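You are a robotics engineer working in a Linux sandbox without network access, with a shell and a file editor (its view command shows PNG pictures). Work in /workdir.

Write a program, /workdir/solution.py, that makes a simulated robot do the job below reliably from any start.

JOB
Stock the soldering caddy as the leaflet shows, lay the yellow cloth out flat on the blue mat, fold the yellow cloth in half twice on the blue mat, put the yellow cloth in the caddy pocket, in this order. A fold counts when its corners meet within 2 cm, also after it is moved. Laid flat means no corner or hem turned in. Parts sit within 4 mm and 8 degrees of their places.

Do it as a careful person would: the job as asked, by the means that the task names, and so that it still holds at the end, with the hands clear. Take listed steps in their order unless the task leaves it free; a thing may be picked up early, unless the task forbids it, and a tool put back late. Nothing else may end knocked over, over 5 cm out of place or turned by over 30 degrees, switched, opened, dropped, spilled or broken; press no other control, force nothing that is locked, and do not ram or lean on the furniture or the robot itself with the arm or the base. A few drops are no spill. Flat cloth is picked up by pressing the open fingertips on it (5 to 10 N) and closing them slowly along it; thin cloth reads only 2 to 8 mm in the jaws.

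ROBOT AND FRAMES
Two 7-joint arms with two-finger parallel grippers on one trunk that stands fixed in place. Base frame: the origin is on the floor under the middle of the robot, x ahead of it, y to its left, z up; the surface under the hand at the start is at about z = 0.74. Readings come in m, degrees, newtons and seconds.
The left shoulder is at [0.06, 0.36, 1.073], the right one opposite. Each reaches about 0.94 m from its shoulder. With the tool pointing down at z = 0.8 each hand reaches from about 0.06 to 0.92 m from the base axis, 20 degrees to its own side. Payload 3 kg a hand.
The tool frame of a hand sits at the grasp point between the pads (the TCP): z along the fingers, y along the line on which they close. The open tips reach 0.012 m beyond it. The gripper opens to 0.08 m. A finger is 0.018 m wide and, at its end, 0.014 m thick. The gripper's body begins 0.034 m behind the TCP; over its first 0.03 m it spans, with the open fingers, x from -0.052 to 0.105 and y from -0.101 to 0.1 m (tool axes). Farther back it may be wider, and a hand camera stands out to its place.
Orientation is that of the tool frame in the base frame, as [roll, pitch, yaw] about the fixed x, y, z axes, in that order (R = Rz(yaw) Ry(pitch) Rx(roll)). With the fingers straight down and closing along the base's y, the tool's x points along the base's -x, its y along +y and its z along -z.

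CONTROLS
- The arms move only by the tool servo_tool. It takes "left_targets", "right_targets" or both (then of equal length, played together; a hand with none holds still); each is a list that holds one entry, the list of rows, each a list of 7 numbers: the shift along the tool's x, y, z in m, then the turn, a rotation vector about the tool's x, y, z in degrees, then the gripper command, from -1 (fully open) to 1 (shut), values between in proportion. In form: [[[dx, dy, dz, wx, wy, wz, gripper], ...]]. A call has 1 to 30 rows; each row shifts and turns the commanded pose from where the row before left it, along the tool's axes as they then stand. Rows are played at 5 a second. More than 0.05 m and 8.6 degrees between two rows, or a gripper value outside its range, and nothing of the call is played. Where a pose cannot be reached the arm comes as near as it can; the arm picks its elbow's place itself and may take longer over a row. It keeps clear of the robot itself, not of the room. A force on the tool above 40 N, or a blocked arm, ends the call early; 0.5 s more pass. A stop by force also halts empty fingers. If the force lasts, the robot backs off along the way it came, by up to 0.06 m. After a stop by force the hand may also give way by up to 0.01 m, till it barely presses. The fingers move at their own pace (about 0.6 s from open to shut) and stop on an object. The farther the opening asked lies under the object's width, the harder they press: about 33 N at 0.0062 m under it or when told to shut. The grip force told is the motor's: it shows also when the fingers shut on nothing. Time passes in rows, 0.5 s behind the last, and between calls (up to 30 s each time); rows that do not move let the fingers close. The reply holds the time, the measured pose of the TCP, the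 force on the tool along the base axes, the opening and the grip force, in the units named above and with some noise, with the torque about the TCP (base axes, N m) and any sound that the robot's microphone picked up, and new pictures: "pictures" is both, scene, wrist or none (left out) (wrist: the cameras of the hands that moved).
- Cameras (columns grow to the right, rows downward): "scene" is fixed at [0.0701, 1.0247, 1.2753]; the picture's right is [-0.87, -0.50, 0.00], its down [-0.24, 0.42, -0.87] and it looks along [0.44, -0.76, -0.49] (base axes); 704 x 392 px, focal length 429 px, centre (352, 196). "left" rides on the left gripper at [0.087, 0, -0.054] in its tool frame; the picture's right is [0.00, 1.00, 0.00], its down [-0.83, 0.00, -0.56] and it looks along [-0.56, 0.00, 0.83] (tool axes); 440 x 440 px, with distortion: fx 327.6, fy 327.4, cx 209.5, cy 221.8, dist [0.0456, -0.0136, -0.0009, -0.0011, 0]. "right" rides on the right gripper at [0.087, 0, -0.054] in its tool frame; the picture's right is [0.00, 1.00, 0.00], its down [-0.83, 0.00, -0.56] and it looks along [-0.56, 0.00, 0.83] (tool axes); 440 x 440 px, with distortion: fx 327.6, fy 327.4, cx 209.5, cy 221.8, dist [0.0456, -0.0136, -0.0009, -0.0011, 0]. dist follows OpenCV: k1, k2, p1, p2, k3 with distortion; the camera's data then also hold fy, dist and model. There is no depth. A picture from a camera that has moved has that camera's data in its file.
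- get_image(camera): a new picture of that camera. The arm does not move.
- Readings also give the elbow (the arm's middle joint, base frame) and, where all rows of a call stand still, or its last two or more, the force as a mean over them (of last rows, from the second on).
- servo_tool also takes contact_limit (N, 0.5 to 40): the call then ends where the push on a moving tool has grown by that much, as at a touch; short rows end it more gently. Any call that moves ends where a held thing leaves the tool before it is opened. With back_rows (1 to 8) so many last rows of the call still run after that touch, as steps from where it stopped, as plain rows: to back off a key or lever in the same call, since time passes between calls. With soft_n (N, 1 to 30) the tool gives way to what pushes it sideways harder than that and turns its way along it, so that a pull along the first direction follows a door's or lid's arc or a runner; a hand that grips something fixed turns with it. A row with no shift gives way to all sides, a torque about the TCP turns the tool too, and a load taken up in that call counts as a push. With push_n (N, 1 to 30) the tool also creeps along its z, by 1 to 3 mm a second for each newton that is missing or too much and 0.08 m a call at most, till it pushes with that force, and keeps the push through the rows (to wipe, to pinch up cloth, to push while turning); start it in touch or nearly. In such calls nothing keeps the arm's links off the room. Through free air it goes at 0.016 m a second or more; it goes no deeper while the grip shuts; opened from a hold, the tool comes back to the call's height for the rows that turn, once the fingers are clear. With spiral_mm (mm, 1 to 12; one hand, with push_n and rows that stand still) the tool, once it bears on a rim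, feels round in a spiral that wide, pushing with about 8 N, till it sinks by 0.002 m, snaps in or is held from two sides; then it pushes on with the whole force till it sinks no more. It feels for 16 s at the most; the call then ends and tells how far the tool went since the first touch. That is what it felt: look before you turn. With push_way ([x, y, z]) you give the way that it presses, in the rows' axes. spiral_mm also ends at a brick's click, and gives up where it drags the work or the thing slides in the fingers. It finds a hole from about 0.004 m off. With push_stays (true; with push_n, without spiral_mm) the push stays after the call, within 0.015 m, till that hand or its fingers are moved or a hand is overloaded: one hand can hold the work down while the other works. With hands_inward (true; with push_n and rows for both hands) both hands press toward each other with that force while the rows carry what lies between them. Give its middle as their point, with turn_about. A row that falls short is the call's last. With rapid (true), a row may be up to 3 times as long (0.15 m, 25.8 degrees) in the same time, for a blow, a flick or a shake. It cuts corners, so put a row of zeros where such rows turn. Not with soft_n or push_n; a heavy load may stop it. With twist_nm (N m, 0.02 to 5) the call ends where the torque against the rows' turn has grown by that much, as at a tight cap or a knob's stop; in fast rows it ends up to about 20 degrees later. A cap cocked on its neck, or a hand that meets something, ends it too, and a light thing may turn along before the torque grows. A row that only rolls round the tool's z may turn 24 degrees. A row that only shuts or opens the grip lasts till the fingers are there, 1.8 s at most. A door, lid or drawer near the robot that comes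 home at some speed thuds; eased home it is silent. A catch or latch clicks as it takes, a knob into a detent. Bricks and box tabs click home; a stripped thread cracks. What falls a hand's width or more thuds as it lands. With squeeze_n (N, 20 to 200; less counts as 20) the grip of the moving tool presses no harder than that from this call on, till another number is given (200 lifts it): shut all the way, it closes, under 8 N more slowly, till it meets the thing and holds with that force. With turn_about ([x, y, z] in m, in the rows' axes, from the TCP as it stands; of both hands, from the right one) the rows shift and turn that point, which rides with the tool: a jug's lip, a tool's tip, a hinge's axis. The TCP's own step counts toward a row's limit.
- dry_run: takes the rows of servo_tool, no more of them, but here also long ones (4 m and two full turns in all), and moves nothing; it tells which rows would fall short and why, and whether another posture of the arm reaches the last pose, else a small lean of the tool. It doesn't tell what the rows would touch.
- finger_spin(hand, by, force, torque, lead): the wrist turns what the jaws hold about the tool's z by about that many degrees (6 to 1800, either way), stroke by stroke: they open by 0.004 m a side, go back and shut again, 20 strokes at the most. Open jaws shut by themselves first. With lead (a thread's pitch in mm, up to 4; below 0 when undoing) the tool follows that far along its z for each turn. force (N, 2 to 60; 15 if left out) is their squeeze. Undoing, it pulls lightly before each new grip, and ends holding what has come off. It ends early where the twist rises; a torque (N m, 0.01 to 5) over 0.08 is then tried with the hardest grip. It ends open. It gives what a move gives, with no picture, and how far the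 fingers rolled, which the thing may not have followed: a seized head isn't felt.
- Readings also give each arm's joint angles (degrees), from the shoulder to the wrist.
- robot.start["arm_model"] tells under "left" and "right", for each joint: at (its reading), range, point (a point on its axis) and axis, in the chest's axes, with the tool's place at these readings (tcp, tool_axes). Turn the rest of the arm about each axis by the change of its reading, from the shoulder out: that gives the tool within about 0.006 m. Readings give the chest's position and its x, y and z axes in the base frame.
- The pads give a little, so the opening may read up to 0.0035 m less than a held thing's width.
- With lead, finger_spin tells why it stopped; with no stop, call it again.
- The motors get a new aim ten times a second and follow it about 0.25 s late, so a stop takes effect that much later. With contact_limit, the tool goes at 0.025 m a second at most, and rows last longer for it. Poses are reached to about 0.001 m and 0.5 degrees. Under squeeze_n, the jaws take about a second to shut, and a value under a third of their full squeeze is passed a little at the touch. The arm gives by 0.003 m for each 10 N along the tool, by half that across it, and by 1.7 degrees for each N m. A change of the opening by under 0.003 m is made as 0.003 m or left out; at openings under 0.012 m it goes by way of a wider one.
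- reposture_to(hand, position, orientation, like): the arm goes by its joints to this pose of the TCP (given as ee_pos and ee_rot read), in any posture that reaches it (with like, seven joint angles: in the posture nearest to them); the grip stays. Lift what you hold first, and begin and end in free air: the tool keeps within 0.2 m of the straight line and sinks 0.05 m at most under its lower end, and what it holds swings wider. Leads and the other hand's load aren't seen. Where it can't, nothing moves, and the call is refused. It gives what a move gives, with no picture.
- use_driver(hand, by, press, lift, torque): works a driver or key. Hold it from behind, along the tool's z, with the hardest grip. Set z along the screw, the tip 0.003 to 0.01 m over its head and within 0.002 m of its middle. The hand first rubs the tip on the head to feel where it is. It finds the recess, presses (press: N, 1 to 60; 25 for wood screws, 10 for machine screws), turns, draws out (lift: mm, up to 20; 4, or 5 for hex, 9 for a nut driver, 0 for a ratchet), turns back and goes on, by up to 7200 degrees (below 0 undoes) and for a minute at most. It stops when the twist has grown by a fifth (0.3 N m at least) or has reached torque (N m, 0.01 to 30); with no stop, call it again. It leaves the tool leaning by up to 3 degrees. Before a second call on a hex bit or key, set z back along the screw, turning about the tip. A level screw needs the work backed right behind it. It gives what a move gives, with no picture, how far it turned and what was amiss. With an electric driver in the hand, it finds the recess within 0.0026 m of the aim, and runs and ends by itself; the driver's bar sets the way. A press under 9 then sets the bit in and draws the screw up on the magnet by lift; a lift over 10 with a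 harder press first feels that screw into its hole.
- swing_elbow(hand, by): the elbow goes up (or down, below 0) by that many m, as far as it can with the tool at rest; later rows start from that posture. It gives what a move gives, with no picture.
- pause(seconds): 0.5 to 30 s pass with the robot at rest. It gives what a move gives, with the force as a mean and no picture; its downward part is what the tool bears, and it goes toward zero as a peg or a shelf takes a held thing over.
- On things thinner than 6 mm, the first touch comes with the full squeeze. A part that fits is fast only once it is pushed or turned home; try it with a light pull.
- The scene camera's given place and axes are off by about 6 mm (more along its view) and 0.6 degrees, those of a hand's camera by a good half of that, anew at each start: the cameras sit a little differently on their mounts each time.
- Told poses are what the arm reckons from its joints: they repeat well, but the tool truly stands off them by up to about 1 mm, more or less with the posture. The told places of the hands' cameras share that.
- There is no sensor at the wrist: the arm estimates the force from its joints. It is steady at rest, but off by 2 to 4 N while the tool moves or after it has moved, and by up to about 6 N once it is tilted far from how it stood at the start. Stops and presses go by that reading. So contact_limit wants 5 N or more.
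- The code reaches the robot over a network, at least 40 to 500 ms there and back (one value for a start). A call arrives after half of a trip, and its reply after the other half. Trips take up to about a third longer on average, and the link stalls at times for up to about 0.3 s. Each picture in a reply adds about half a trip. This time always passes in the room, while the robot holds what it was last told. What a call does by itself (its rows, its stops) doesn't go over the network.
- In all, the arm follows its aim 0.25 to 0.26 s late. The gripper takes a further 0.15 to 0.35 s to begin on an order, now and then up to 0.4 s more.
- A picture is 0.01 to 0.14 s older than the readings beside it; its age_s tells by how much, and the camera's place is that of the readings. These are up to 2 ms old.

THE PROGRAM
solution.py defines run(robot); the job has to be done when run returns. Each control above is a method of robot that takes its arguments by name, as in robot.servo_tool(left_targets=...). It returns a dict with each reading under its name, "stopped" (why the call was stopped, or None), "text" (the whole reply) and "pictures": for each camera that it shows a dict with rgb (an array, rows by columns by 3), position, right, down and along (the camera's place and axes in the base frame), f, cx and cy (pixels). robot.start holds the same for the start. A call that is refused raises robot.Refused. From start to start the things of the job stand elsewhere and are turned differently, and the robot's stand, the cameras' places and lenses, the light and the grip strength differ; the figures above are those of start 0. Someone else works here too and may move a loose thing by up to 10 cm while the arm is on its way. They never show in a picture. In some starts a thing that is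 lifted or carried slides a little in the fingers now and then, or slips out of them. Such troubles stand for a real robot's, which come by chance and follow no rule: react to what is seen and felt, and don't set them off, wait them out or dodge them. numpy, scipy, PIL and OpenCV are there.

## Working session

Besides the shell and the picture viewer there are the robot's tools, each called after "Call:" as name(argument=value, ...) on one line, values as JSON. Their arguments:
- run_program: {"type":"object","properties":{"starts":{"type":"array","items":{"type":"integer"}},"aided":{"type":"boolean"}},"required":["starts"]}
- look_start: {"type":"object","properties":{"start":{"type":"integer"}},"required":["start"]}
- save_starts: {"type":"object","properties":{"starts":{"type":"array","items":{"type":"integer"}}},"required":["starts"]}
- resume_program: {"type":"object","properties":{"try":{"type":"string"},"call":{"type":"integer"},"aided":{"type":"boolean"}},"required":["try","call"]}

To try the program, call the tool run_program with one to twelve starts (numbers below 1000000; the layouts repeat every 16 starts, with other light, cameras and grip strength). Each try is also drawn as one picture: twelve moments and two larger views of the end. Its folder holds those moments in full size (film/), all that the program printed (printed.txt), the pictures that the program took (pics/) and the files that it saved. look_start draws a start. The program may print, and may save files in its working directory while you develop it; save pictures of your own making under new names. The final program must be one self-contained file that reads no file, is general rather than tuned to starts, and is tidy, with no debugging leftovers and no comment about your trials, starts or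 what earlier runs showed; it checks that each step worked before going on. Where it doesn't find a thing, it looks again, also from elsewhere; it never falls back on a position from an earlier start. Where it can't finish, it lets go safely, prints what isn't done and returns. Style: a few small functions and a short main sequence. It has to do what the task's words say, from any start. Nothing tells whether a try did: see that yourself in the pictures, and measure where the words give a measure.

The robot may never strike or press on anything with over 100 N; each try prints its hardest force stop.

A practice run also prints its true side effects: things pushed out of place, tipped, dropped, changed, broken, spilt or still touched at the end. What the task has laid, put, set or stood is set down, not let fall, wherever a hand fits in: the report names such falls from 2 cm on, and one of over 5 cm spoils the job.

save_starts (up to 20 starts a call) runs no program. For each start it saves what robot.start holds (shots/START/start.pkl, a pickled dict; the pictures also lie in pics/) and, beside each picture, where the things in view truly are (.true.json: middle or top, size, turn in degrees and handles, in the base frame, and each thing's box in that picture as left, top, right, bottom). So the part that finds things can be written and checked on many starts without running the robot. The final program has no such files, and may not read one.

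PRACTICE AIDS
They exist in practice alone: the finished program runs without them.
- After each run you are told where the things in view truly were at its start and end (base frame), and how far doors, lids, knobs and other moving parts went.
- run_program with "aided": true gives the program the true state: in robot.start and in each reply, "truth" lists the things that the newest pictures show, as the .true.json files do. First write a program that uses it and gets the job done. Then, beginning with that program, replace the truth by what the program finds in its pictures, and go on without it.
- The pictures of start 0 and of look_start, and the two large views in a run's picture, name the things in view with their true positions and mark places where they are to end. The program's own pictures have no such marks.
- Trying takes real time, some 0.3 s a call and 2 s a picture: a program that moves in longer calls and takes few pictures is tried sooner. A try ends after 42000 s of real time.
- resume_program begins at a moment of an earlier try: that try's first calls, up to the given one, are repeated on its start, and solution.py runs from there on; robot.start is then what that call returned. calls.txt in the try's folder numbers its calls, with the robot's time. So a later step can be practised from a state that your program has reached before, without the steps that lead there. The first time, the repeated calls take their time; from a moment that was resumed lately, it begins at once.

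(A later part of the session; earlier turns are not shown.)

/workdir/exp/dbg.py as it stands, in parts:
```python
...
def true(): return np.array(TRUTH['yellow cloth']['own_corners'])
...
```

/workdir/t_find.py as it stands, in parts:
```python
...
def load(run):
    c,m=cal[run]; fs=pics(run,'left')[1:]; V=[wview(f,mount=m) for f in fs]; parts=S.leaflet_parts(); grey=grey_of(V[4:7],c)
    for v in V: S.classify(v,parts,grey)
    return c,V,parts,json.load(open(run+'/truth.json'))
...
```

```bash
cd /workdir && cat src/e_shape.py src/d_bench.py src/b_view.py exp/dbg.py
```

```text
# ---------------------------------------------------------------- the cloth: its shape

SIDE = 0.295
STEP = 0.002


class Shape:
    """The cloth's outline on the mat, counterclockwise in even steps, with its tips."""

    def __init__(self, points):
        ring = np.r_[points, points[:1]]
        along = np.r_[0, np.cumsum(norm(np.diff(ring, axis=0)))]
        ring = np.stack([np.interp(np.arange(0, along[-1], STEP), along, c) for c in ring.T], 1)
        area = cv2.contourArea(ring.astype(np.float32), oriented=True)
        self.ring = ndimage.gaussian_filter1d(ring if area > 0 else ring[::-1], 0.7, axis=0, mode="wrap")
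        self.area, self.middle = abs(area), ring.mean(0)
        back, ahead = (np.roll(self.ring, k, 0) - self.ring for k in (12, -12))
        angle = (heading(back.T) - heading(ahead.T)) % 360
        self.tips = list(np.nonzero((angle == ndimage.minimum_filter1d(angle, 21, mode="wrap")) & (angle < 140))[0])

    def __getitem__(self, index):
        return self.ring[index % len(self.ring)]

    def between(self, i, j):
        return self[np.arange(i, j + np.sign(j - i), np.sign(j - i))]

    def line(self, i, j):
        """A point of the outline between two indices, and the outward normal there."""
        points = self.between(min(i, j), max(i, j))
        half = len(points) // 2
        return points.mean(0), -across(unit(points[-half:].mean(0) - points[:half].mean(0)))

    def waviness(self, i, j):
        points = self.between(i, j)
        return abs((points - points[0]) @ across(unit(points[-1] - points[0]))).max()

    def corner(self, i):
        """Where the hems at a tip would meet, and how much (0 to 1) the tip looks like a flat corner."""
        (a, m), (b, n) = self.line(i - 28, i - 7), self.line(i + 7, i + 28)
        if abs(m @ n) > 0.8:
            return self[i], 0.0
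        meet = np.linalg.solve([m, n], [a @ m, b @ n])
        missing = norm(self.between(i - 8, i + 8) - meet).min()
        wavy = sum(self.waviness(i + 2 * s, i + 55 * s) for s in (-1, 1))
        return meet, np.exp(-(m @ n / 0.33) ** 2 - (missing / 0.012) ** 2 - (wavy / 0.028) ** 2)

    def frame(self, u):
        """The rectangle that the hems lie on: its middle, its direction nearest to u, and its size along and across that."""
        def misfit(x):
            return (abs((self.ring - x[:2]) @ np.c_[toward(x[2]), across(toward(x[2]))]) - x[3:] / 2).max(1)

        angle = nearest(cv2.minAreaRect(np.float32(self.ring * 1000))[2], heading(u), 90)
        x = np.r_[self.middle, angle, np.ptp(self.ring @ np.c_[toward(angle), across(toward(angle))], axis=0) - 0.005]
        for scale in (0.004, 0.0015):
            x = least_squares(misfit, x, loss="cauchy", f_scale=scale, x_scale=[1, 1, 400, 1, 1]).x
        return x[:2], toward(x[2]), x[3:]

    def corners(self, u):
        """Where the hems near each corner would meet, in the order of corners_of."""
        middle, u, size = self.frame(u)
        axes, found = np.c_[u, across(u)], []
        for corner in (corners_of(middle, u, *size) - middle) @ axes:
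            inside = (corner - (self.ring - middle) @ axes) * np.sign(corner)
            hems = [inside[(abs(inside[:, 1 - k] - 0.04) < 0.027) & (inside[:, k] < 0.03), k] for k in (0, 1)]
            found.append(middle + axes @ (corner - np.sign(corner) * [np.percentile(np.r_[hem, 0.03], 30) for hem in hems]))
        return np.array(found)

    def missing(self, corners):
        return np.array([norm(self.ring - corner).min() for corner in corners])

    def flaw(self):
        """How much (m) a hem or a corner lacks at worst, if the cloth is to lie flat."""
        middle, u, size = self.frame(toward(0))
        missing = self.missing(corners_of(middle, u, *size))
        dent = (size / 2 - abs((self.ring - middle) @ np.c_[u, across(u)])).min(1).max()
        log("  flat?", round(self.area / SIDE ** 2, 3), size, np.round(missing, 3), dent)  #DEV
        return max(*missing, *abs(size - SIDE), 0.75 * dent, (1 - self.area / SIDE ** 2) * 0.22)

    def mismatch(self, u, deep, wide):
        """By how much (m) layers stand out at worst, if the cloth is to be folded to this size; a lack counts for less."""
        corners = self.corners(u)
        excess = norm(corners - np.roll(corners, -1, 0)) - [deep, wide, deep, wide]
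        log("  folded?", (excess * 1000).round(1), "missing", (self.missing(corners) * 1000).round(), round(self.area / deep / wide, 3))  #DEV
        return max(excess.max(), -excess.min() / 3, self.missing(corners).max() / 3, (1 - self.area / deep / wide) / 25)

    def is_folded(self):
        return self.area < 0.6 * SIDE ** 2 and self.area > 0.85 * np.prod(cv2.minAreaRect(np.float32(self.ring))[1])

    def edge(self, start, way):
        """Where the outline lies from a place in the cloth, going one way."""
        ahead = (abs((self.ring - start) @ across(way)) < 0.035) & ((self.ring - start) @ way > 0)
        return start + way * np.percentile((self.ring[ahead] - start) @ way, 40)


def corners_of(middle, u, deep, wide):
    """Near left, far left, far right and near right."""
    return np.array([middle + u * deep / 2 * a + across(u) * wide / 2 * b for a, b in ((-1, 1), (1, 1), (1, -1), (-1, -1))])


def cloth_in(view, height=0.002):
    outlines, _ = cv2.findContours(yellow(view).astype(np.uint8), cv2.RETR_EXTERNAL, cv2.CHAIN_APPROX_NONE)
    points = view.on_level(max(outlines, key=cv2.contourArea)[:, 0], MAT + height)[:, :2]
    return Shape(points)


def park(rig, bench, hand):
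    rig.travel(hand, *(RIGHT_REST if hand == "right" else (above(bench.corner + [0.18, 0.42], 0.28), tool(-60))))


def look_at_cloth(rig, bench, middle=None, height=0.002):
    """The cloth's shape, seen over the whole free strip or from right above a place."""
    rig.lift(HANDS, 0.1)
    park(rig, bench, "left")
    wide = camera_at(above(bench.corner + [0.075, -0.2], 0.47), 0, 10)
    rig.travel("right", *(wide if middle is None else camera_at(above(middle, 0.37), 20, 28)))
    view = bench.note(rig.view("right"))
    cl("state" if middle is None else "close")  #DEV
    return cloth_in(view, height)


# ---------------------------------------------------------------- the bench

CELL = 0.002
LEVELS = MAT + 0.0001 + np.r_[np.arange(0, 0.11, 0.002), np.arange(0.11, 0.28, 0.01)]
FIXTURES = [box((-0.135, -0.285, -0.032), (0.135, 0.215, -0.022)), box((-0.106, -0.271, -0.03), (0.106, 0.065, -0.018)),
            box((-0.122, -0.285, -0.03), (0.122, -0.27, -0.012)), box((-0.122, 0.06, -0.03), (0.122, 0.082, -0.012)),
            box((-0.106, -0.064, -0.02), (0.106, 0.065, 0)), box((-0.106, -0.271, -0.02), (0.106, -0.264, 0)),
            box((-0.106, -0.271, -0.02), (-0.1, 0, 0)), box((0.1, -0.271, -0.02), (0.106, 0, 0))]
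SHELF = np.array([0.25, 0.11, 0.285])


class Bench:
    """Where the caddy and the parts are, and where the mat has been seen to be free."""

    def __init__(self, caddy, parts, views):
        self.caddy, self.parts = caddy, parts
        board = placed(np.mgrid[-0.12:0.12:0.005, 0.085:0.205:0.005, -0.022:-0.021].reshape(3, -1).T, caddy)
        self.grey = np.nanmedian(np.vstack([sample(view.rgb, view.pixels(board), np.nan) for view in views]), 0)
        self.grid = np.mgrid[-0.36:0.46:CELL, -0.8:0.66:CELL, 0:1][..., 0].transpose(1, 2, 0) + above(caddy[0], 0)
        self.free = self.grid[..., 0] < caddy[0][0] + 0.15
        self.corner, self.pocket = placed(np.array([[-0.185, -0.285, 0], [0, -0.164, 0]]), caddy)[:, :2]

    def note(self, view):
        self.free |= sample((blue(view) | yellow(view)) & ~view.covered_by(view.fingers, 3), view.pixels(self.grid)) > 0.5
        return classify(view, self.parts, self.grey)

    def cells(self, points):
        return (points[..., :2] - self.grid[0, 0, :2]) / CELL

    def footprint(self, corners):
        mask = np.zeros(self.free.shape, np.uint8)
        return cv2.fillConvexPoly(mask, cv2.convexHull(np.int32(self.cells(corners)[:, ::-1] * 16)), 1, shift=4) > 0

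    def solids(self, but=()):
        return [solid for part in self.parts if part.pose and part not in but for solid in part.at()]

    def heights(self, solids):
        """The height of everything on the bench; what is not known behind the board is taken to rise like the leaflet."""
        for solid in solids:
            self.free |= cv2.dilate(np.uint8(self.footprint(solid)), np.ones((7, 7))) > 0
        patches = ndimage.label(self.free)[0]
        heights = MAT + np.clip(2.7 * CELL * (cv2.distanceTransform(np.uint8(patches != patches[0, 0]), cv2.DIST_L2, 5) - 1), 0, 0.265)
        for solid in [placed(corners, self.caddy) for corners in FIXTURES] + solids:
            faces, under = ConvexHull(solid).equations, self.footprint(solid)
            faces = faces[faces[:, 2] > 0.05]
            heights[under] = np.maximum(heights[under], ((self.grid[under][:, :2] @ faces[:, :2].T + faces[:, 3]) / -faces[:, 2]).min(1))
        return heights

    def under_shelf(self, pose):
        """Whether the hand keeps clear of the wall shelf behind the board."""
        return not (placed(placed(PALM_SKIN, pose), inverse(self.caddy)) > SHELF).all(1).any()

    def seat(self, part, yaw):
        return compose(self.caddy, (np.r_[part.hole, HOLE_FLOOR - CADDY_TOP + part.size[2] / 2], turn(UP, yaw)))


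def skin(solids, step):
    """Points all over the faces of convex solids."""
    weights = np.array([(a, b, 40 - a - b) for a in range(41) for b in range(41 - a)]) / 40
    points = np.vstack([weights @ corners[face] for corners in solids for face in ConvexHull(corners).simplices])
    return points[np.unique(np.round(points / step), axis=0, return_index=True)[1]]


PALM_SKIN = skin(PALM, 0.008)
FINGER_SKIN = skin([box((-0.009, 0, -0.008), (0.009, 0.014, 0.012)), box((-0.0105, 0.005, -0.034), (0.0105, 0.027, -0.008))], 0.003)


class Terrain:
    """The room that the bench leaves to a hand that comes straight down."""

    def __init__(self, bench, solids):
        self.bench, heights = bench, bench.heights(solids)
        self.gaps = np.array([0 * heights] + [cv2.distanceTransform(np.uint8(heights < z), cv2.DIST_L2, 5) * CELL for z in LEVELS], np.float32)

    def room(self, points):
        """The level distance from each point to anything that is as high."""
        i, j = np.clip(np.int32(self.bench.cells(points) + 0.5), 0, np.array(self.gaps.shape[1:]) - 1).T
        return self.gaps[np.searchsorted(LEVELS, points[:, 2]), i, j] - CELL / 2

    def room_for_hand(self, pose, opening):
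        finger = FINGER_SKIN + [0, opening / 2, 0]
        return min(self.room(placed(np.r_[finger, finger * [1, -1, 1]], raised(pose, -0.001))).min(),
                   self.room(placed(PALM_SKIN, raised(pose, -0.003))).min() - 0.005)
# ---------------------------------------------------------------- seeing

class View:
    """A hand camera's picture; mount corrects the camera's told place (shift and turn, in its own axes)."""

    def __init__(self, shot, mount, fingers=()):
        self.shot, self.fingers = shot, fingers
        self.rgb = cv2.GaussianBlur(shot["rgb"].astype(np.float32), (0, 0), 0.6)
        self.K = np.array([[shot["f"], 0, shot["cx"]], [0, shot.get("fy", shot["f"]), shot["cy"]], [0, 0, 1]])
        self.dist = np.array(shot.get("dist", np.zeros(5)), float)
        self.aim(mount)

    def aim(self, mount):
        told = np.c_[self.shot["right"], self.shot["down"], self.shot["along"]]
        self.R = (Rotation.from_matrix(told) * Rotation.from_rotvec(mount[3:])).as_matrix()
        self.at = self.shot["position"] + told @ mount[:3]

    def pixels(self, points):
        c = (points - self.at) @ self.R
        x, y = (np.clip(c[..., i] / np.maximum(c[..., 2], 1e-6), -1.5, 1.5) for i in (0, 1))
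        k1, k2, p1, p2, _ = self.dist
        r2 = x * x + y * y
        gain = 1 + r2 * (k1 + k2 * r2)
        u = x * gain + 2 * p1 * x * y + p2 * (r2 + 2 * x * x)
        v = y * gain + p1 * (r2 + 2 * y * y) + 2 * p2 * x * y
        return np.stack([u * self.K[0, 0] + self.K[0, 2], v * self.K[1, 1] + self.K[1, 2]], -1)

    def on_level(self, pixels, z):
        flat = cv2.undistortPoints(np.array(pixels, float).reshape(-1, 1, 2), self.K, self.dist)[:, 0]
        rays = np.c_[flat, np.ones(len(flat))] @ self.R.T
        return self.at + rays * ((z - self.at[2]) / rays[:, 2:])

    def scale(self, point):
        """Pixels a metre at a point."""
        return self.K[0, 0] / max((point - self.at) @ self.R[:, 2], 0.05)

    def covered_by(self, solids, wider=0):
        """The pixels behind convex solids, each given by its corners."""
        mask = np.zeros(self.rgb.shape[:2], np.uint8)
        for corners in solids:
            cv2.fillConvexPoly(mask, cv2.convexHull(np.int32(self.pixels(corners) * 16)), 1, shift=4)
        return cv2.dilate(mask, np.ones((2 * wider + 1,) * 2)) > 0


def camera_at(place, yaw=0.0, pitch=34.0):
    """The tool pose that puts the hand's camera at a place; at the usual pitch it looks straight down."""
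    R = tool(yaw, pitch)
    return place - R @ LENS, R


def sample(image, pixels, outside=0.0):
    """An image's values at an array of pixels."""
    image, places = np.float32(image), np.float32(pixels).reshape(-1, pixels.shape[-2], 2)
    values = cv2.remap(image, places, None, cv2.INTER_LINEAR, borderValue=(outside,) * 3)
    return values.reshape(pixels.shape[:-1] + image.shape[2:])


def blurred(mask, sigma):
    return cv2.GaussianBlur(np.float32(mask), (0, 0), sigma)


def yellow(view):
    r, g, b = view.rgb.transpose(2, 0, 1)
    return (np.minimum(r, g) - b > 0.35 * r + 4) & (g > 0.62 * r) & (r > 0.9 * g)


def blue(view):
    r, g, b = view.rgb.transpose(2, 0, 1)
    return (b > 1.15 * r + 3) & (g > r)


def outline(view, solids):
    """Points round the silhouette of convex solids, with their outward normals in the picture."""
    points, normals = [], []
    for corners in solids:
        pixels = view.pixels(corners)
        hull = cv2.convexHull(np.float32(pixels), returnPoints=False)[:, 0]
        hull = np.r_[hull, hull[0]]
        sides = np.diff(pixels[hull], axis=0)
        along = np.r_[0, np.cumsum(norm(sides))]
        steps = np.linspace(0, along[-1], int(min(along[-1] / 3, 90)) + 3)[1:-1]
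        points.append(np.stack([np.interp(steps, along, c) for c in corners[hull].T], 1))
        sides = sides[np.searchsorted(along, steps) - 1]
        normals.append(sides[:, ::-1] * [1, -1] / norm(sides)[:, None])
    points, normals = np.vstack(points), np.vstack(normals)
    outer = sample(view.covered_by(solids), view.pixels(points) + 2 * normals) < 0.5
    return points[outer], normals[outer]


def edges(view, inside, solids, reach):
    """Where the picture has the solids' outline: its points, their true pixels, the normals and weights."""
    points, normals = outline(view, solids)
    if len(points):
        seen = ~np.isnan(sample(inside, view.pixels(points), np.nan))
        points, normals = points[seen], normals[seen]
    if not len(points):
        return points, normals, normals, np.zeros(0)
    steps, start = np.arange(-reach - 2, reach + 2.1, 0.5), view.pixels(points)
    lines = start[:, None] + normals[:, None] * steps[:, None]
    rgb, inside, steps = sample(view.rgb, lines), sample(inside, lines, np.nan), steps[4:-4]
    gate = np.nan_to_num(np.clip(inside[:, :-8] - inside[:, 8:], 0, 1))
    sharp = norm(rgb[:, 5:-3] - rgb[:, 3:-5]) * gate
    best = steps[np.argmax(sharp * np.exp(-(steps / reach) ** 2 / 2), 1)]
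    peak = (sharp * (abs(steps - best[:, None]) < 1.6)) ** 3 + 1e-9
    shifts = peak @ steps / peak.sum(1)
    return points, start + normals * shifts[:, None], normals, np.clip(peak.max(1) ** (1 / 3) / 15 - 0.15, 0, 1)


def misfit(view, points, pixels, normals, weights):
    return ((view.pixels(points) - pixels) * normals).sum(1) * weights


def best_fit(misfits, x, reach):
    """The numbers (in units of how far they may be off) that leave the least misfit, stray edges aside."""
    soft = max(reach / 5, 0.4)
    return least_squares(lambda x: np.r_[np.arcsinh(np.concatenate(misfits(x)) / soft) * soft, x], x, max_nfev=8, diff_step=None).x
import time as _time, os as _os
_T0=_time.time()
_LOG=open('log.txt','w')
try: START=int(_os.getcwd().split('start')[-1])
except Exception: START=0
VAR=START//16
TRUTH={}
def log(*a):
    print(*[np.round(x,4).tolist() if isinstance(x,(np.ndarray,np.floating,float)) else x for x in a],file=_LOG,flush=True)
def note_truth(reply):
    for t in reply.get('truth') or []: TRUTH[t['name']]=t
def say(rig, tag, hands=HANDS):
    n=rig.now
    log(tag, 't',n['t'], 'real %.0f'%(_time.time()-_T0), *[f"| {h[0]} {n[h+'_ee_pos']} F {n[h+'_ft_force']} w {n[h+'_grip_width']}" for h in hands])
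def cl(tag):
    c=TRUTH.get('yellow cloth')
    if c: log(tag,c['own_corners'],'open',c['lies_open'],'top',c['top_z'],{k:v for k,v in c.items() if k not in ('name','centre','corners','own_corners','lies_open','top_z','box')} or '')
TN={'mask bottle':'solder mask bottle','tinner pot':'tip tinner pot','paste jar':'solder paste jar'}
def tell(part, text):
    t=TRUTH.get(TN.get(part.name,part.name))
    if not part.pose: return log('  ',part.name,text,'NOT FOUND',t and t['centre'])
    log('  ',part.name,text,'at',part.pose[0].round(3),'tilt %.0f'%part.tilt(),*(['err',((part.pose[0]-t['centre'])*1000).round(1),'true tilt',t['tilt']] if t else []))
def true(): return np.array(TRUTH['yellow cloth']['own_corners'])
def gaps(tag):
    if 'yellow cloth' not in TRUTH: return
    c=true(); t=TRUTH['yellow cloth']; log(tag,'gaps',(np.sort([norm(c[i]-c[j]) for i in range(4) for j in range(i)])*1000).round().astype(int),'xy',(c[:,:2]*1000).round().astype(int),'z',((c[:,2]-MAT)*1000).round().astype(int),'top',round((t['top_z']-MAT)*1000),'open',t['lies_open'])
def aimed(grips):
    if 'yellow cloth' not in TRUTH: return
    c=true()[:,:2]; v=unit(grips[0].point-grips[1].point); u=-across(v); q=(c-grips[0].point)@np.c_[u,v]; o=np.argsort(-q[:,1])
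    log('AIM off',np.round([-1000*q[o[:2],0].mean(),-1000*q[o[2:],0].mean()],1),'len',np.round(1000*abs(q[o[::2],0]-q[o[1::2],0])),'z',((true()[o,2]-MAT)*1000).round(),'w',grips[0].wide,'open',TRUTH['yellow cloth']['lies_open'])
```

```bash
cd /workdir && cat mp.py | head -30; ./mp.py 4 0.9 - 038_576:187l 038_600:292l 038_602:151l 038_593:193l 038_595:191l 038_623:279l 038_631:175l; for s in 576 600 602 593 595 623 631; do echo == $s; grep -A3 "strip margins" runs/038_start$s/log.txt | cut -c1-260; done
```

```text
#!/usr/bin/env python3
# mp.py cols scale crop(y0:y1 or -) RUN:name,name ...   names like 125r, or -3l (3rd picture of that camera from the end)
import sys,glob,cv2,numpy as np,os
cols=int(sys.argv[1]); sc=float(sys.argv[2]); y0,y1=(0,440) if sys.argv[3]=='-' else map(int,sys.argv[3].split(':')); ims=[]
for a in sys.argv[4:]:
    r,names=a.split(':'); run=sorted(glob.glob('runs/'+r.replace('_','_start')+'*'))[0]
    for n in names.split(','):
        cam={'l':'left','r':'right'}[n[-1]]; k=int(n[:-1]); f=sorted(glob.glob(f'{run}/pics/*_{cam}.png'))[k] if k<0 else f'{run}/pics/{k:03d}_{cam}.png'
        im=cv2.imread(f)[::-1,::-1][y0:y1]; im=cv2.resize(im,None,fx=sc,fy=sc,interpolation=cv2.INTER_AREA if sc<1 else cv2.INTER_CUBIC)
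        cv2.putText(im,run[-3:]+':'+os.path.basename(f)[:5],(3,im.shape[0]-5),0,.45,(0,0,255),1); ims.append(im)
while len(ims)%cols: ims.append(ims[0]*0)
cv2.imwrite('v/m.png',np.vstack([np.hstack(ims[i:i+cols]) for i in range(0,len(ims),cols)]))
== 576
  strip margins [0.213, 0.12, 0.01, 0.082, 0.053]
AIM off [147.2, -139.9] len [5.0, 18.0] z [5.0, 7.0, 14.0, 1.0] w 0.044 open 0.51
pinched HemRidge 2 stretch [0.23 0.14] t 387.7 real 1788 | l [0.4914, -0.2313, 0.7559] F [-0.7, -0.2, 5.8] w 0.0029 | r [0.5924, -0.2939, 0.7569] F [-1.0, 0.5, 5.6] w 0.0022
tightened 0.119 to 0.128 t 393.4 real 1845 | l [0.6705, -0.0854, 0.8999] F [2.4, -3.3, 1.3] w 0.0029 | r [0.7529, -0.183, 0.9002] F [-2.4, 3.5, 0.3] w 0.002
== 600
  strip margins [0.154, 0.039, 0.04, 0.081, 0.039]
AIM off [2.6, -3.7] len [296.0, 289.0] z [1.0, 1.0, 22.0, 21.0] w 0.044 open 0.5
pinched HemRidge 2 stretch [0.17 0.06] t 591.2 real 2401 | l [0.4164, -0.2118, 0.7545] F [0.3, 1.5, 5.2] w 0.0022 | r [0.5148, -0.2813, 0.7565] F [-3.5, 0.1, 5.6] w 0.0022
tightened 0.120 to 0.128 t 596.9 real 2437 | l [0.5662, -0.0848, 0.9009] F [2.1, -3.3, -0.3] w 0.0022 | r [0.6486, -0.1822, 0.9001] F [-3.2, 4.8, 0.2] w 0.0022
== 602
  strip margins [0.219, 0.051, 0.008, 0.075, 0.048]
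AIM off [148.6, -147.2] len [7.0, 6.0] z [1.0, 14.0, 1.0, 11.0] w 0.044 open 0.52
pinched HemRidge 2 stretch [0.24 0.07] t 294.7 real 1226 | l [0.4207, -0.2832, 0.7552] F [-1.1, 1.0, 5.0] w 0.0018 | r [0.523, -0.3433, 0.7563] F [-0.8, 0.0, 6.9] w 0.0022
tightened 0.119 to 0.128 t 300.2 real 1275 | l [0.6598, -0.2231, 0.9005] F [-1.2, -0.8, 1.8] w 0.0018 | r [0.7098, -0.3414, 0.9001] F [-0.7, 1.4, -0.7] w 0.0018
== 593
  strip margins [0.132, 0.103, 0.031, 0.079, 0.058]
AIM off [-0.6, -0.8] len [296.0, 296.0] z [7.0, 1.0, 5.0, 9.0] w 0.044 open 0.51
pinched HemRidge 2 stretch [0.15 0.12] t 398.6 real 1679 | l [0.4544, -0.1573, 0.7565] F [-3.0, 0.7, 5.1] w 0.0056 | r [0.5629, -0.2111, 0.7568] F [-1.5, 1.4, 4.4] w 0.002
tightened 0.121 to 0.130 t 404.3 real 1720 | l [0.6644, -0.0763, 0.9003] F [-0.2, -1.6, 1.3] w 0.005 | r [0.7283, -0.1894, 0.9] F [-4.7, 3.6, -1.5] w 0.002
== 595
  strip margins [0.19, 0.05, 0.026, 0.082, 0.05]
AIM off [-0.3, -2.8] len [292.0, 285.0] z [1.0, 23.0, 21.0, 9.0] w 0.044 open 0.5
pinched HemRidge 2 stretch [0.21 0.07] t 395.8 real 1642 | l [0.4306, -0.2458, 0.7562] F [0.3, 0.5, 5.2] w 0.0045 | r [0.5263, -0.3129, 0.7569] F [-0.1, 1.1, 5.7] w 0.0022
tightened 0.117 to 0.126 t 401.8 real 1686 | l [0.631, -0.2275, 0.8995] F [0.5, -1.3, -1.0] w 0.0042 | r [0.6879, -0.3403, 0.8993] F [-1.9, 2.3, -1.3] w 0.0022
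== 623
  strip margins [0.189, 0.044, 0.026, 0.08, 0.044]
AIM off [-0.4, 0.1] len [297.0, 297.0] z [9.0, 12.0, 7.0, 12.0] w 0.052 open 0.51
pinched HemRidge 2 stretch [0.21 0.06] t 590.7 real 2480 | l [0.4216, -0.2479, 0.7546] F [-1.3, 1.8, 5.7] w 0.0064 | r [0.5199, -0.3173, 0.7568] F [0.2, -1.4, 5.7] w 0.004
tightened 0.120 to 0.130 t 596.4 real 2520 | l [0.66, -0.063, 0.8961] F [1.6, 1.5, 0.7] w 0.0064 | r [0.7442, -0.1627, 0.8957] F [-0.8, -0.3, 1.1] w 0.002
== 631
  strip margins [0.185, 0.048, 0.027, 0.081, 0.048]
AIM off [-146.9, 147.0] len [1.0, 1.0] z [1.0, 12.0, 1.0, 15.0] w 0.052 open 0.51
pinched HemRidge 2 stretch [0.2  0.07] t 378.5 real 1648 | l [0.4271, -0.2413, 0.7559] F [-0.1, 1.8, 5.6] w 0.0053 | r [0.5248, -0.308, 0.7569] F [-2.7, 0.3, 7.6] w 0.0019
tightened 0.118 to 0.127 t 384.6 real 1689 | l [0.6594, -0.218, 0.8965] F [0.7, -0.4, -0.4] w 0.0049 | r [0.7087, -0.3346, 0.8959] F [-1.7, 2.8, 2.5] w 0.0019
```

View /workdir/v/m.png

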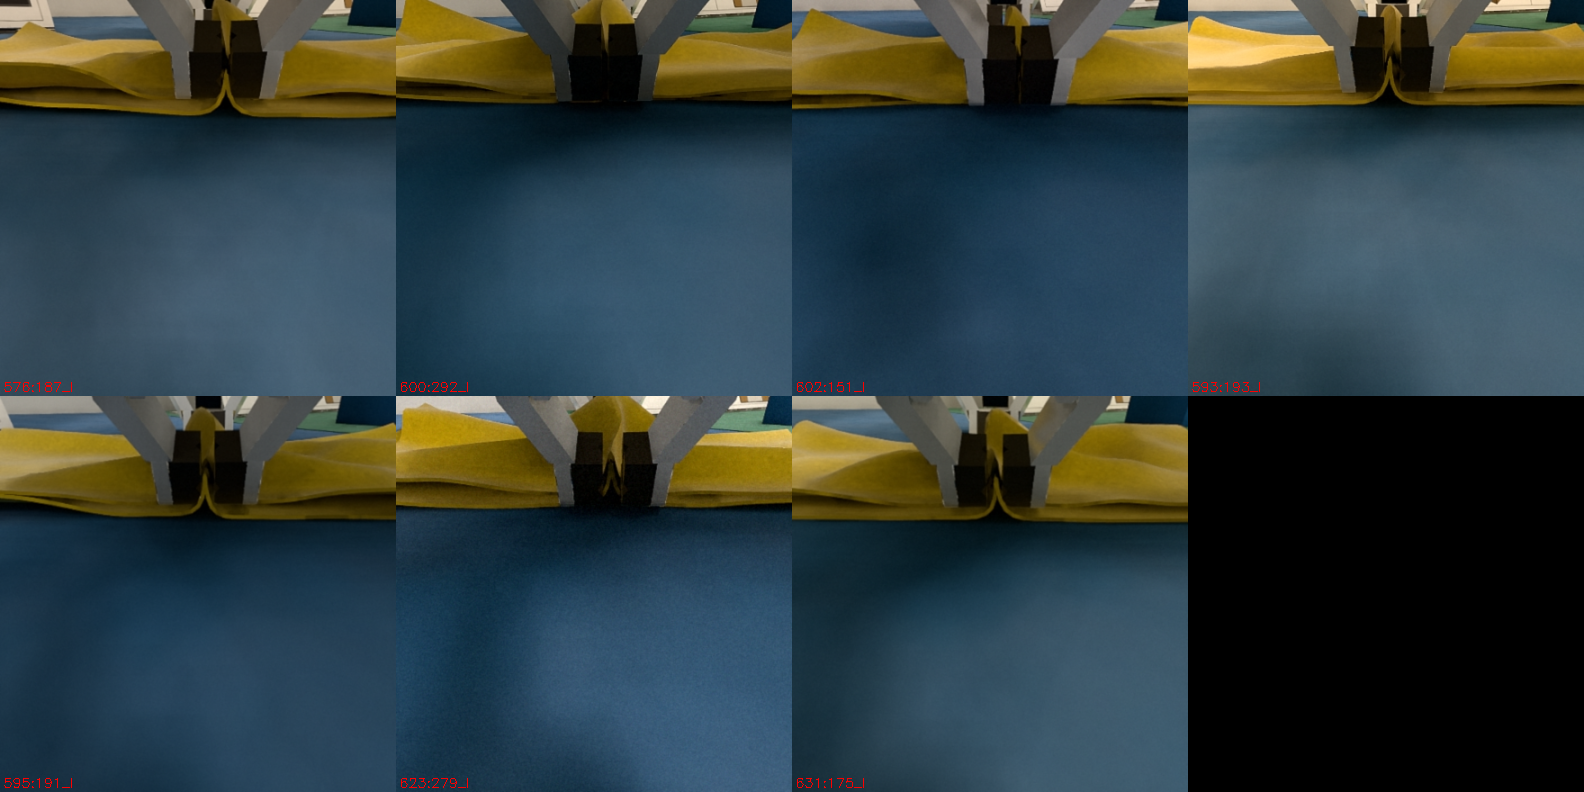

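```bash
cd /workdir
cat t_track.py; python3 t_track.py 038 576 593 595 600 602 623 631 2>&1 | cut -c1-200; python3 - <<'E'
import json,glob
f=sorted(glob.glob('/workdir/shots/0/pics/*.true.json'))
for g in f[:3]:
    for t in json.load(open(g)) if isinstance(json.load(open(g)),list) else json.load(open(g)).get('things',[]):
        if 'cloth' in t['name']: print(t)
E
```

```text
# each corner through the folds. t_track.py RUN starts..
import sys,re,numpy as np,glob
def P(l):
    return np.c_[np.array(eval(re.search(r' xy (\[\[.*?\]\])',l)[1])),eval(re.search(r' z (\[.*?\])',l)[1])].astype(float)
for s in sys.argv[2:]:
    L=open('runs/%s_start%s/log.txt'%(sys.argv[1],s)).read().split('\n'); flat=None
    for i,l in enumerate(L):
        if l.startswith('close'):
            c=np.array(eval(l[6:l.index(' open')]))
            if float(l.split('open ')[1].split()[0])>.85: flat=(c-[0,0,.74])*1000
        if l.startswith('ONCE'):
            q=flat-flat.mean(0); o=[int(np.argmax(q[:,:2]@d)) for d in ((-1,.8),(.8,1),(1,-.8),(-.8,-1))]; c=P(l)[o]
            print(s,'flat z NL FL FR NR',flat[o,2].round().astype(int).tolist(),end=' ')
            u=c[0,:2]+c[1,:2]-c[2,:2]-c[3,:2]; u/=np.linalg.norm(u); A=np.c_[u,[-u[1],u[0]]]
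            print('| once far-near (along,across)',((c[[1,2],:2]-c[[0,3],:2])@A).round().astype(int).tolist(),'z',c[:,2].astype(int).tolist())
        if l.startswith(('TWICE','POCKET','stack gaps','down','carried')):
            c=P(l)[o]; h=0
            if not l.startswith(('POCKET','down','carried')): h=np.radians(float([k for k in L if k.startswith('  place')][2].split('] ')[1].split()[0]))
            A=np.array([[np.cos(h),-np.sin(h)],[np.sin(h),np.cos(h)]]); q=np.c_[(c[:,:2]-c[:,:2].mean(0))@A,c[:,2]]
            print('    ',l.split()[0],'u,v,z',str(q.round().astype(int).tolist()).replace(', ',','))
576 flat z NL FL FR NR [11, 8, 1, 4] | once far-near (along,across) [[-18, -13], [-5, 0]] z [14, 1, 5, 7]
     TWICE u,v,z [[10,2,12],[0,-9,3],[11,12,1],[-21,-6,3]]
     stack u,v,z [[11,1,10],[0,-9,3],[10,12,1],[-21,-5,3]]
     carried u,v,z [[9,67,50],[8,-73,21],[-9,-86,1],[-7,93,50]]
     down u,v,z [[12,71,35],[9,-74,25],[-3,-83,1],[-19,87,23]]
     POCKET u,v,z [[13,72,34],[8,-76,20],[-3,-83,1],[-18,87,22]]
593 flat z NL FL FR NR [3, 4, 1, 5] | once far-near (along,across) [[0, 0], [0, 1]] z [5, 1, 7, 9]
     TWICE u,v,z [[1,-4,10],[5,5,1],[2,1,1],[-9,-2,1]]
     stack u,v,z [[3,-5,9],[5,5,2],[1,2,1],[-10,-1,1]]
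     carried u,v,z [[15,-3,50],[5,4,42],[-9,3,44],[-11,-3,46]]
     down u,v,z [[8,-3,21],[9,5,15],[-4,2,15],[-12,-3,15]]
     POCKET u,v,z [[7,-5,22],[8,3,15],[-4,3,15],[-12,-1,15]]
595 flat z NL FL FR NR [18, 10, 2, 7] | once far-near (along,across) [[1, 6], [6, -3]] z [21, 1, 9, 23]
     TWICE u,v,z [[4,-8,31],[3,7,28],[-2,7,4],[-4,-6,1]]
     stack u,v,z [[3,-7,28],[5,6,23],[-2,8,4],[-6,-7,1]]
     carried u,v,z [[19,-4,62],[1,7,51],[-5,2,54],[-16,-5,50]]
     down u,v,z [[0,-7,46],[7,7,34],[1,4,21],[-8,-4,15]]
     POCKET u,v,z [[1,-6,45],[7,6,34],[1,4,21],[-8,-4,15]]
600 flat z NL FL FR NR [11, 8, 4, 19] | once far-near (along,across) [[-3, 8], [-10, 14]] z [22, 1, 1, 21]
     TWICE u,v,z [[8,43,22],[29,-25,1],[-21,-65,1],[-16,47,1]]
602 flat z NL FL FR NR [11, 11, 1, 13] | once far-near (along,across) [[-6, 1], [-7, 2]] z [11, 1, 1, 14]
     TWICE u,v,z [[-5,42,13],[31,-45,1],[-18,-44,1],[-8,47,4]]
623 flat z NL FL FR NR [9, 1, 1, 10] | once far-near (along,across) [[-1, -1], [0, 1]] z [12, 7, 9, 12]
     TWICE u,v,z [[2,2,12],[5,5,8],[2,4,1],[-9,-10,1]]
     stack u,v,z [[-3,2,14],[7,4,8],[3,4,1],[-6,-10,1]]
     carried u,v,z [[-6,-2,13],[0,6,9],[0,6,1],[6,-10,1]]
     down u,v,z [[21,28,22],[22,32,19],[-22,-38,16],[-20,-22,17]]
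     POCKET u,v,z [[24,27,21],[24,31,20],[-24,-37,15],[-22,-20,16]]
631 flat z NL FL FR NR [7, 14, 5, 11] | once far-near (along,across) [[1, 1], [-1, 1]] z [12, 1, 1, 15]
     TWICE u,v,z [[5,17,10],[8,20,1],[-2,-23,2],[-11,-14,1]]
{'name': 'yellow cloth', 'centre': [0.544, -0.3, 0.756], 'corners': [[0.467, -0.223, 0.741], [0.486, -0.403, 0.749], [0.624, -0.31, 0.746], [0.612, -0.225, 0.764]], 'top_z': 0.791, 'own_corners': [[0.636, -0.247, 0.742], [0.602, -0.327, 0.741], [0.504, -0.332, 0.741], [0.467, -0.223, 0.741]], 'lies_open': 0.32}
{'name': 'yellow cloth', 'centre': [0.544, -0.3, 0.756], 'corners': [[0.467, -0.223, 0.741], [0.486, -0.403, 0.749], [0.624, -0.31, 0.746], [0.612, -0.225, 0.764]], 'top_z': 0.791, 'own_corners': [[0.636, -0.247, 0.742], [0.602, -0.327, 0.741], [0.504, -0.332, 0.741], [0.467, -0.223, 0.741]], 'lies_open': 0.32, 'box': [-28, -16, 128, 159]}
{'name': 'yellow cloth', 'centre': [0.544, -0.3, 0.756], 'corners': [[0.467, -0.223, 0.741], [0.486, -0.403, 0.749], [0.624, -0.31, 0.746], [0.612, -0.225, 0.764]], 'top_z': 0.791, 'own_corners': [[0.636, -0.247, 0.742], [0.602, -0.327, 0.741], [0.504, -0.332, 0.741], [0.467, -0.223, 0.741]], 'lies_open': 0.32, 'box': [394, 116, 457, 147]}
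```

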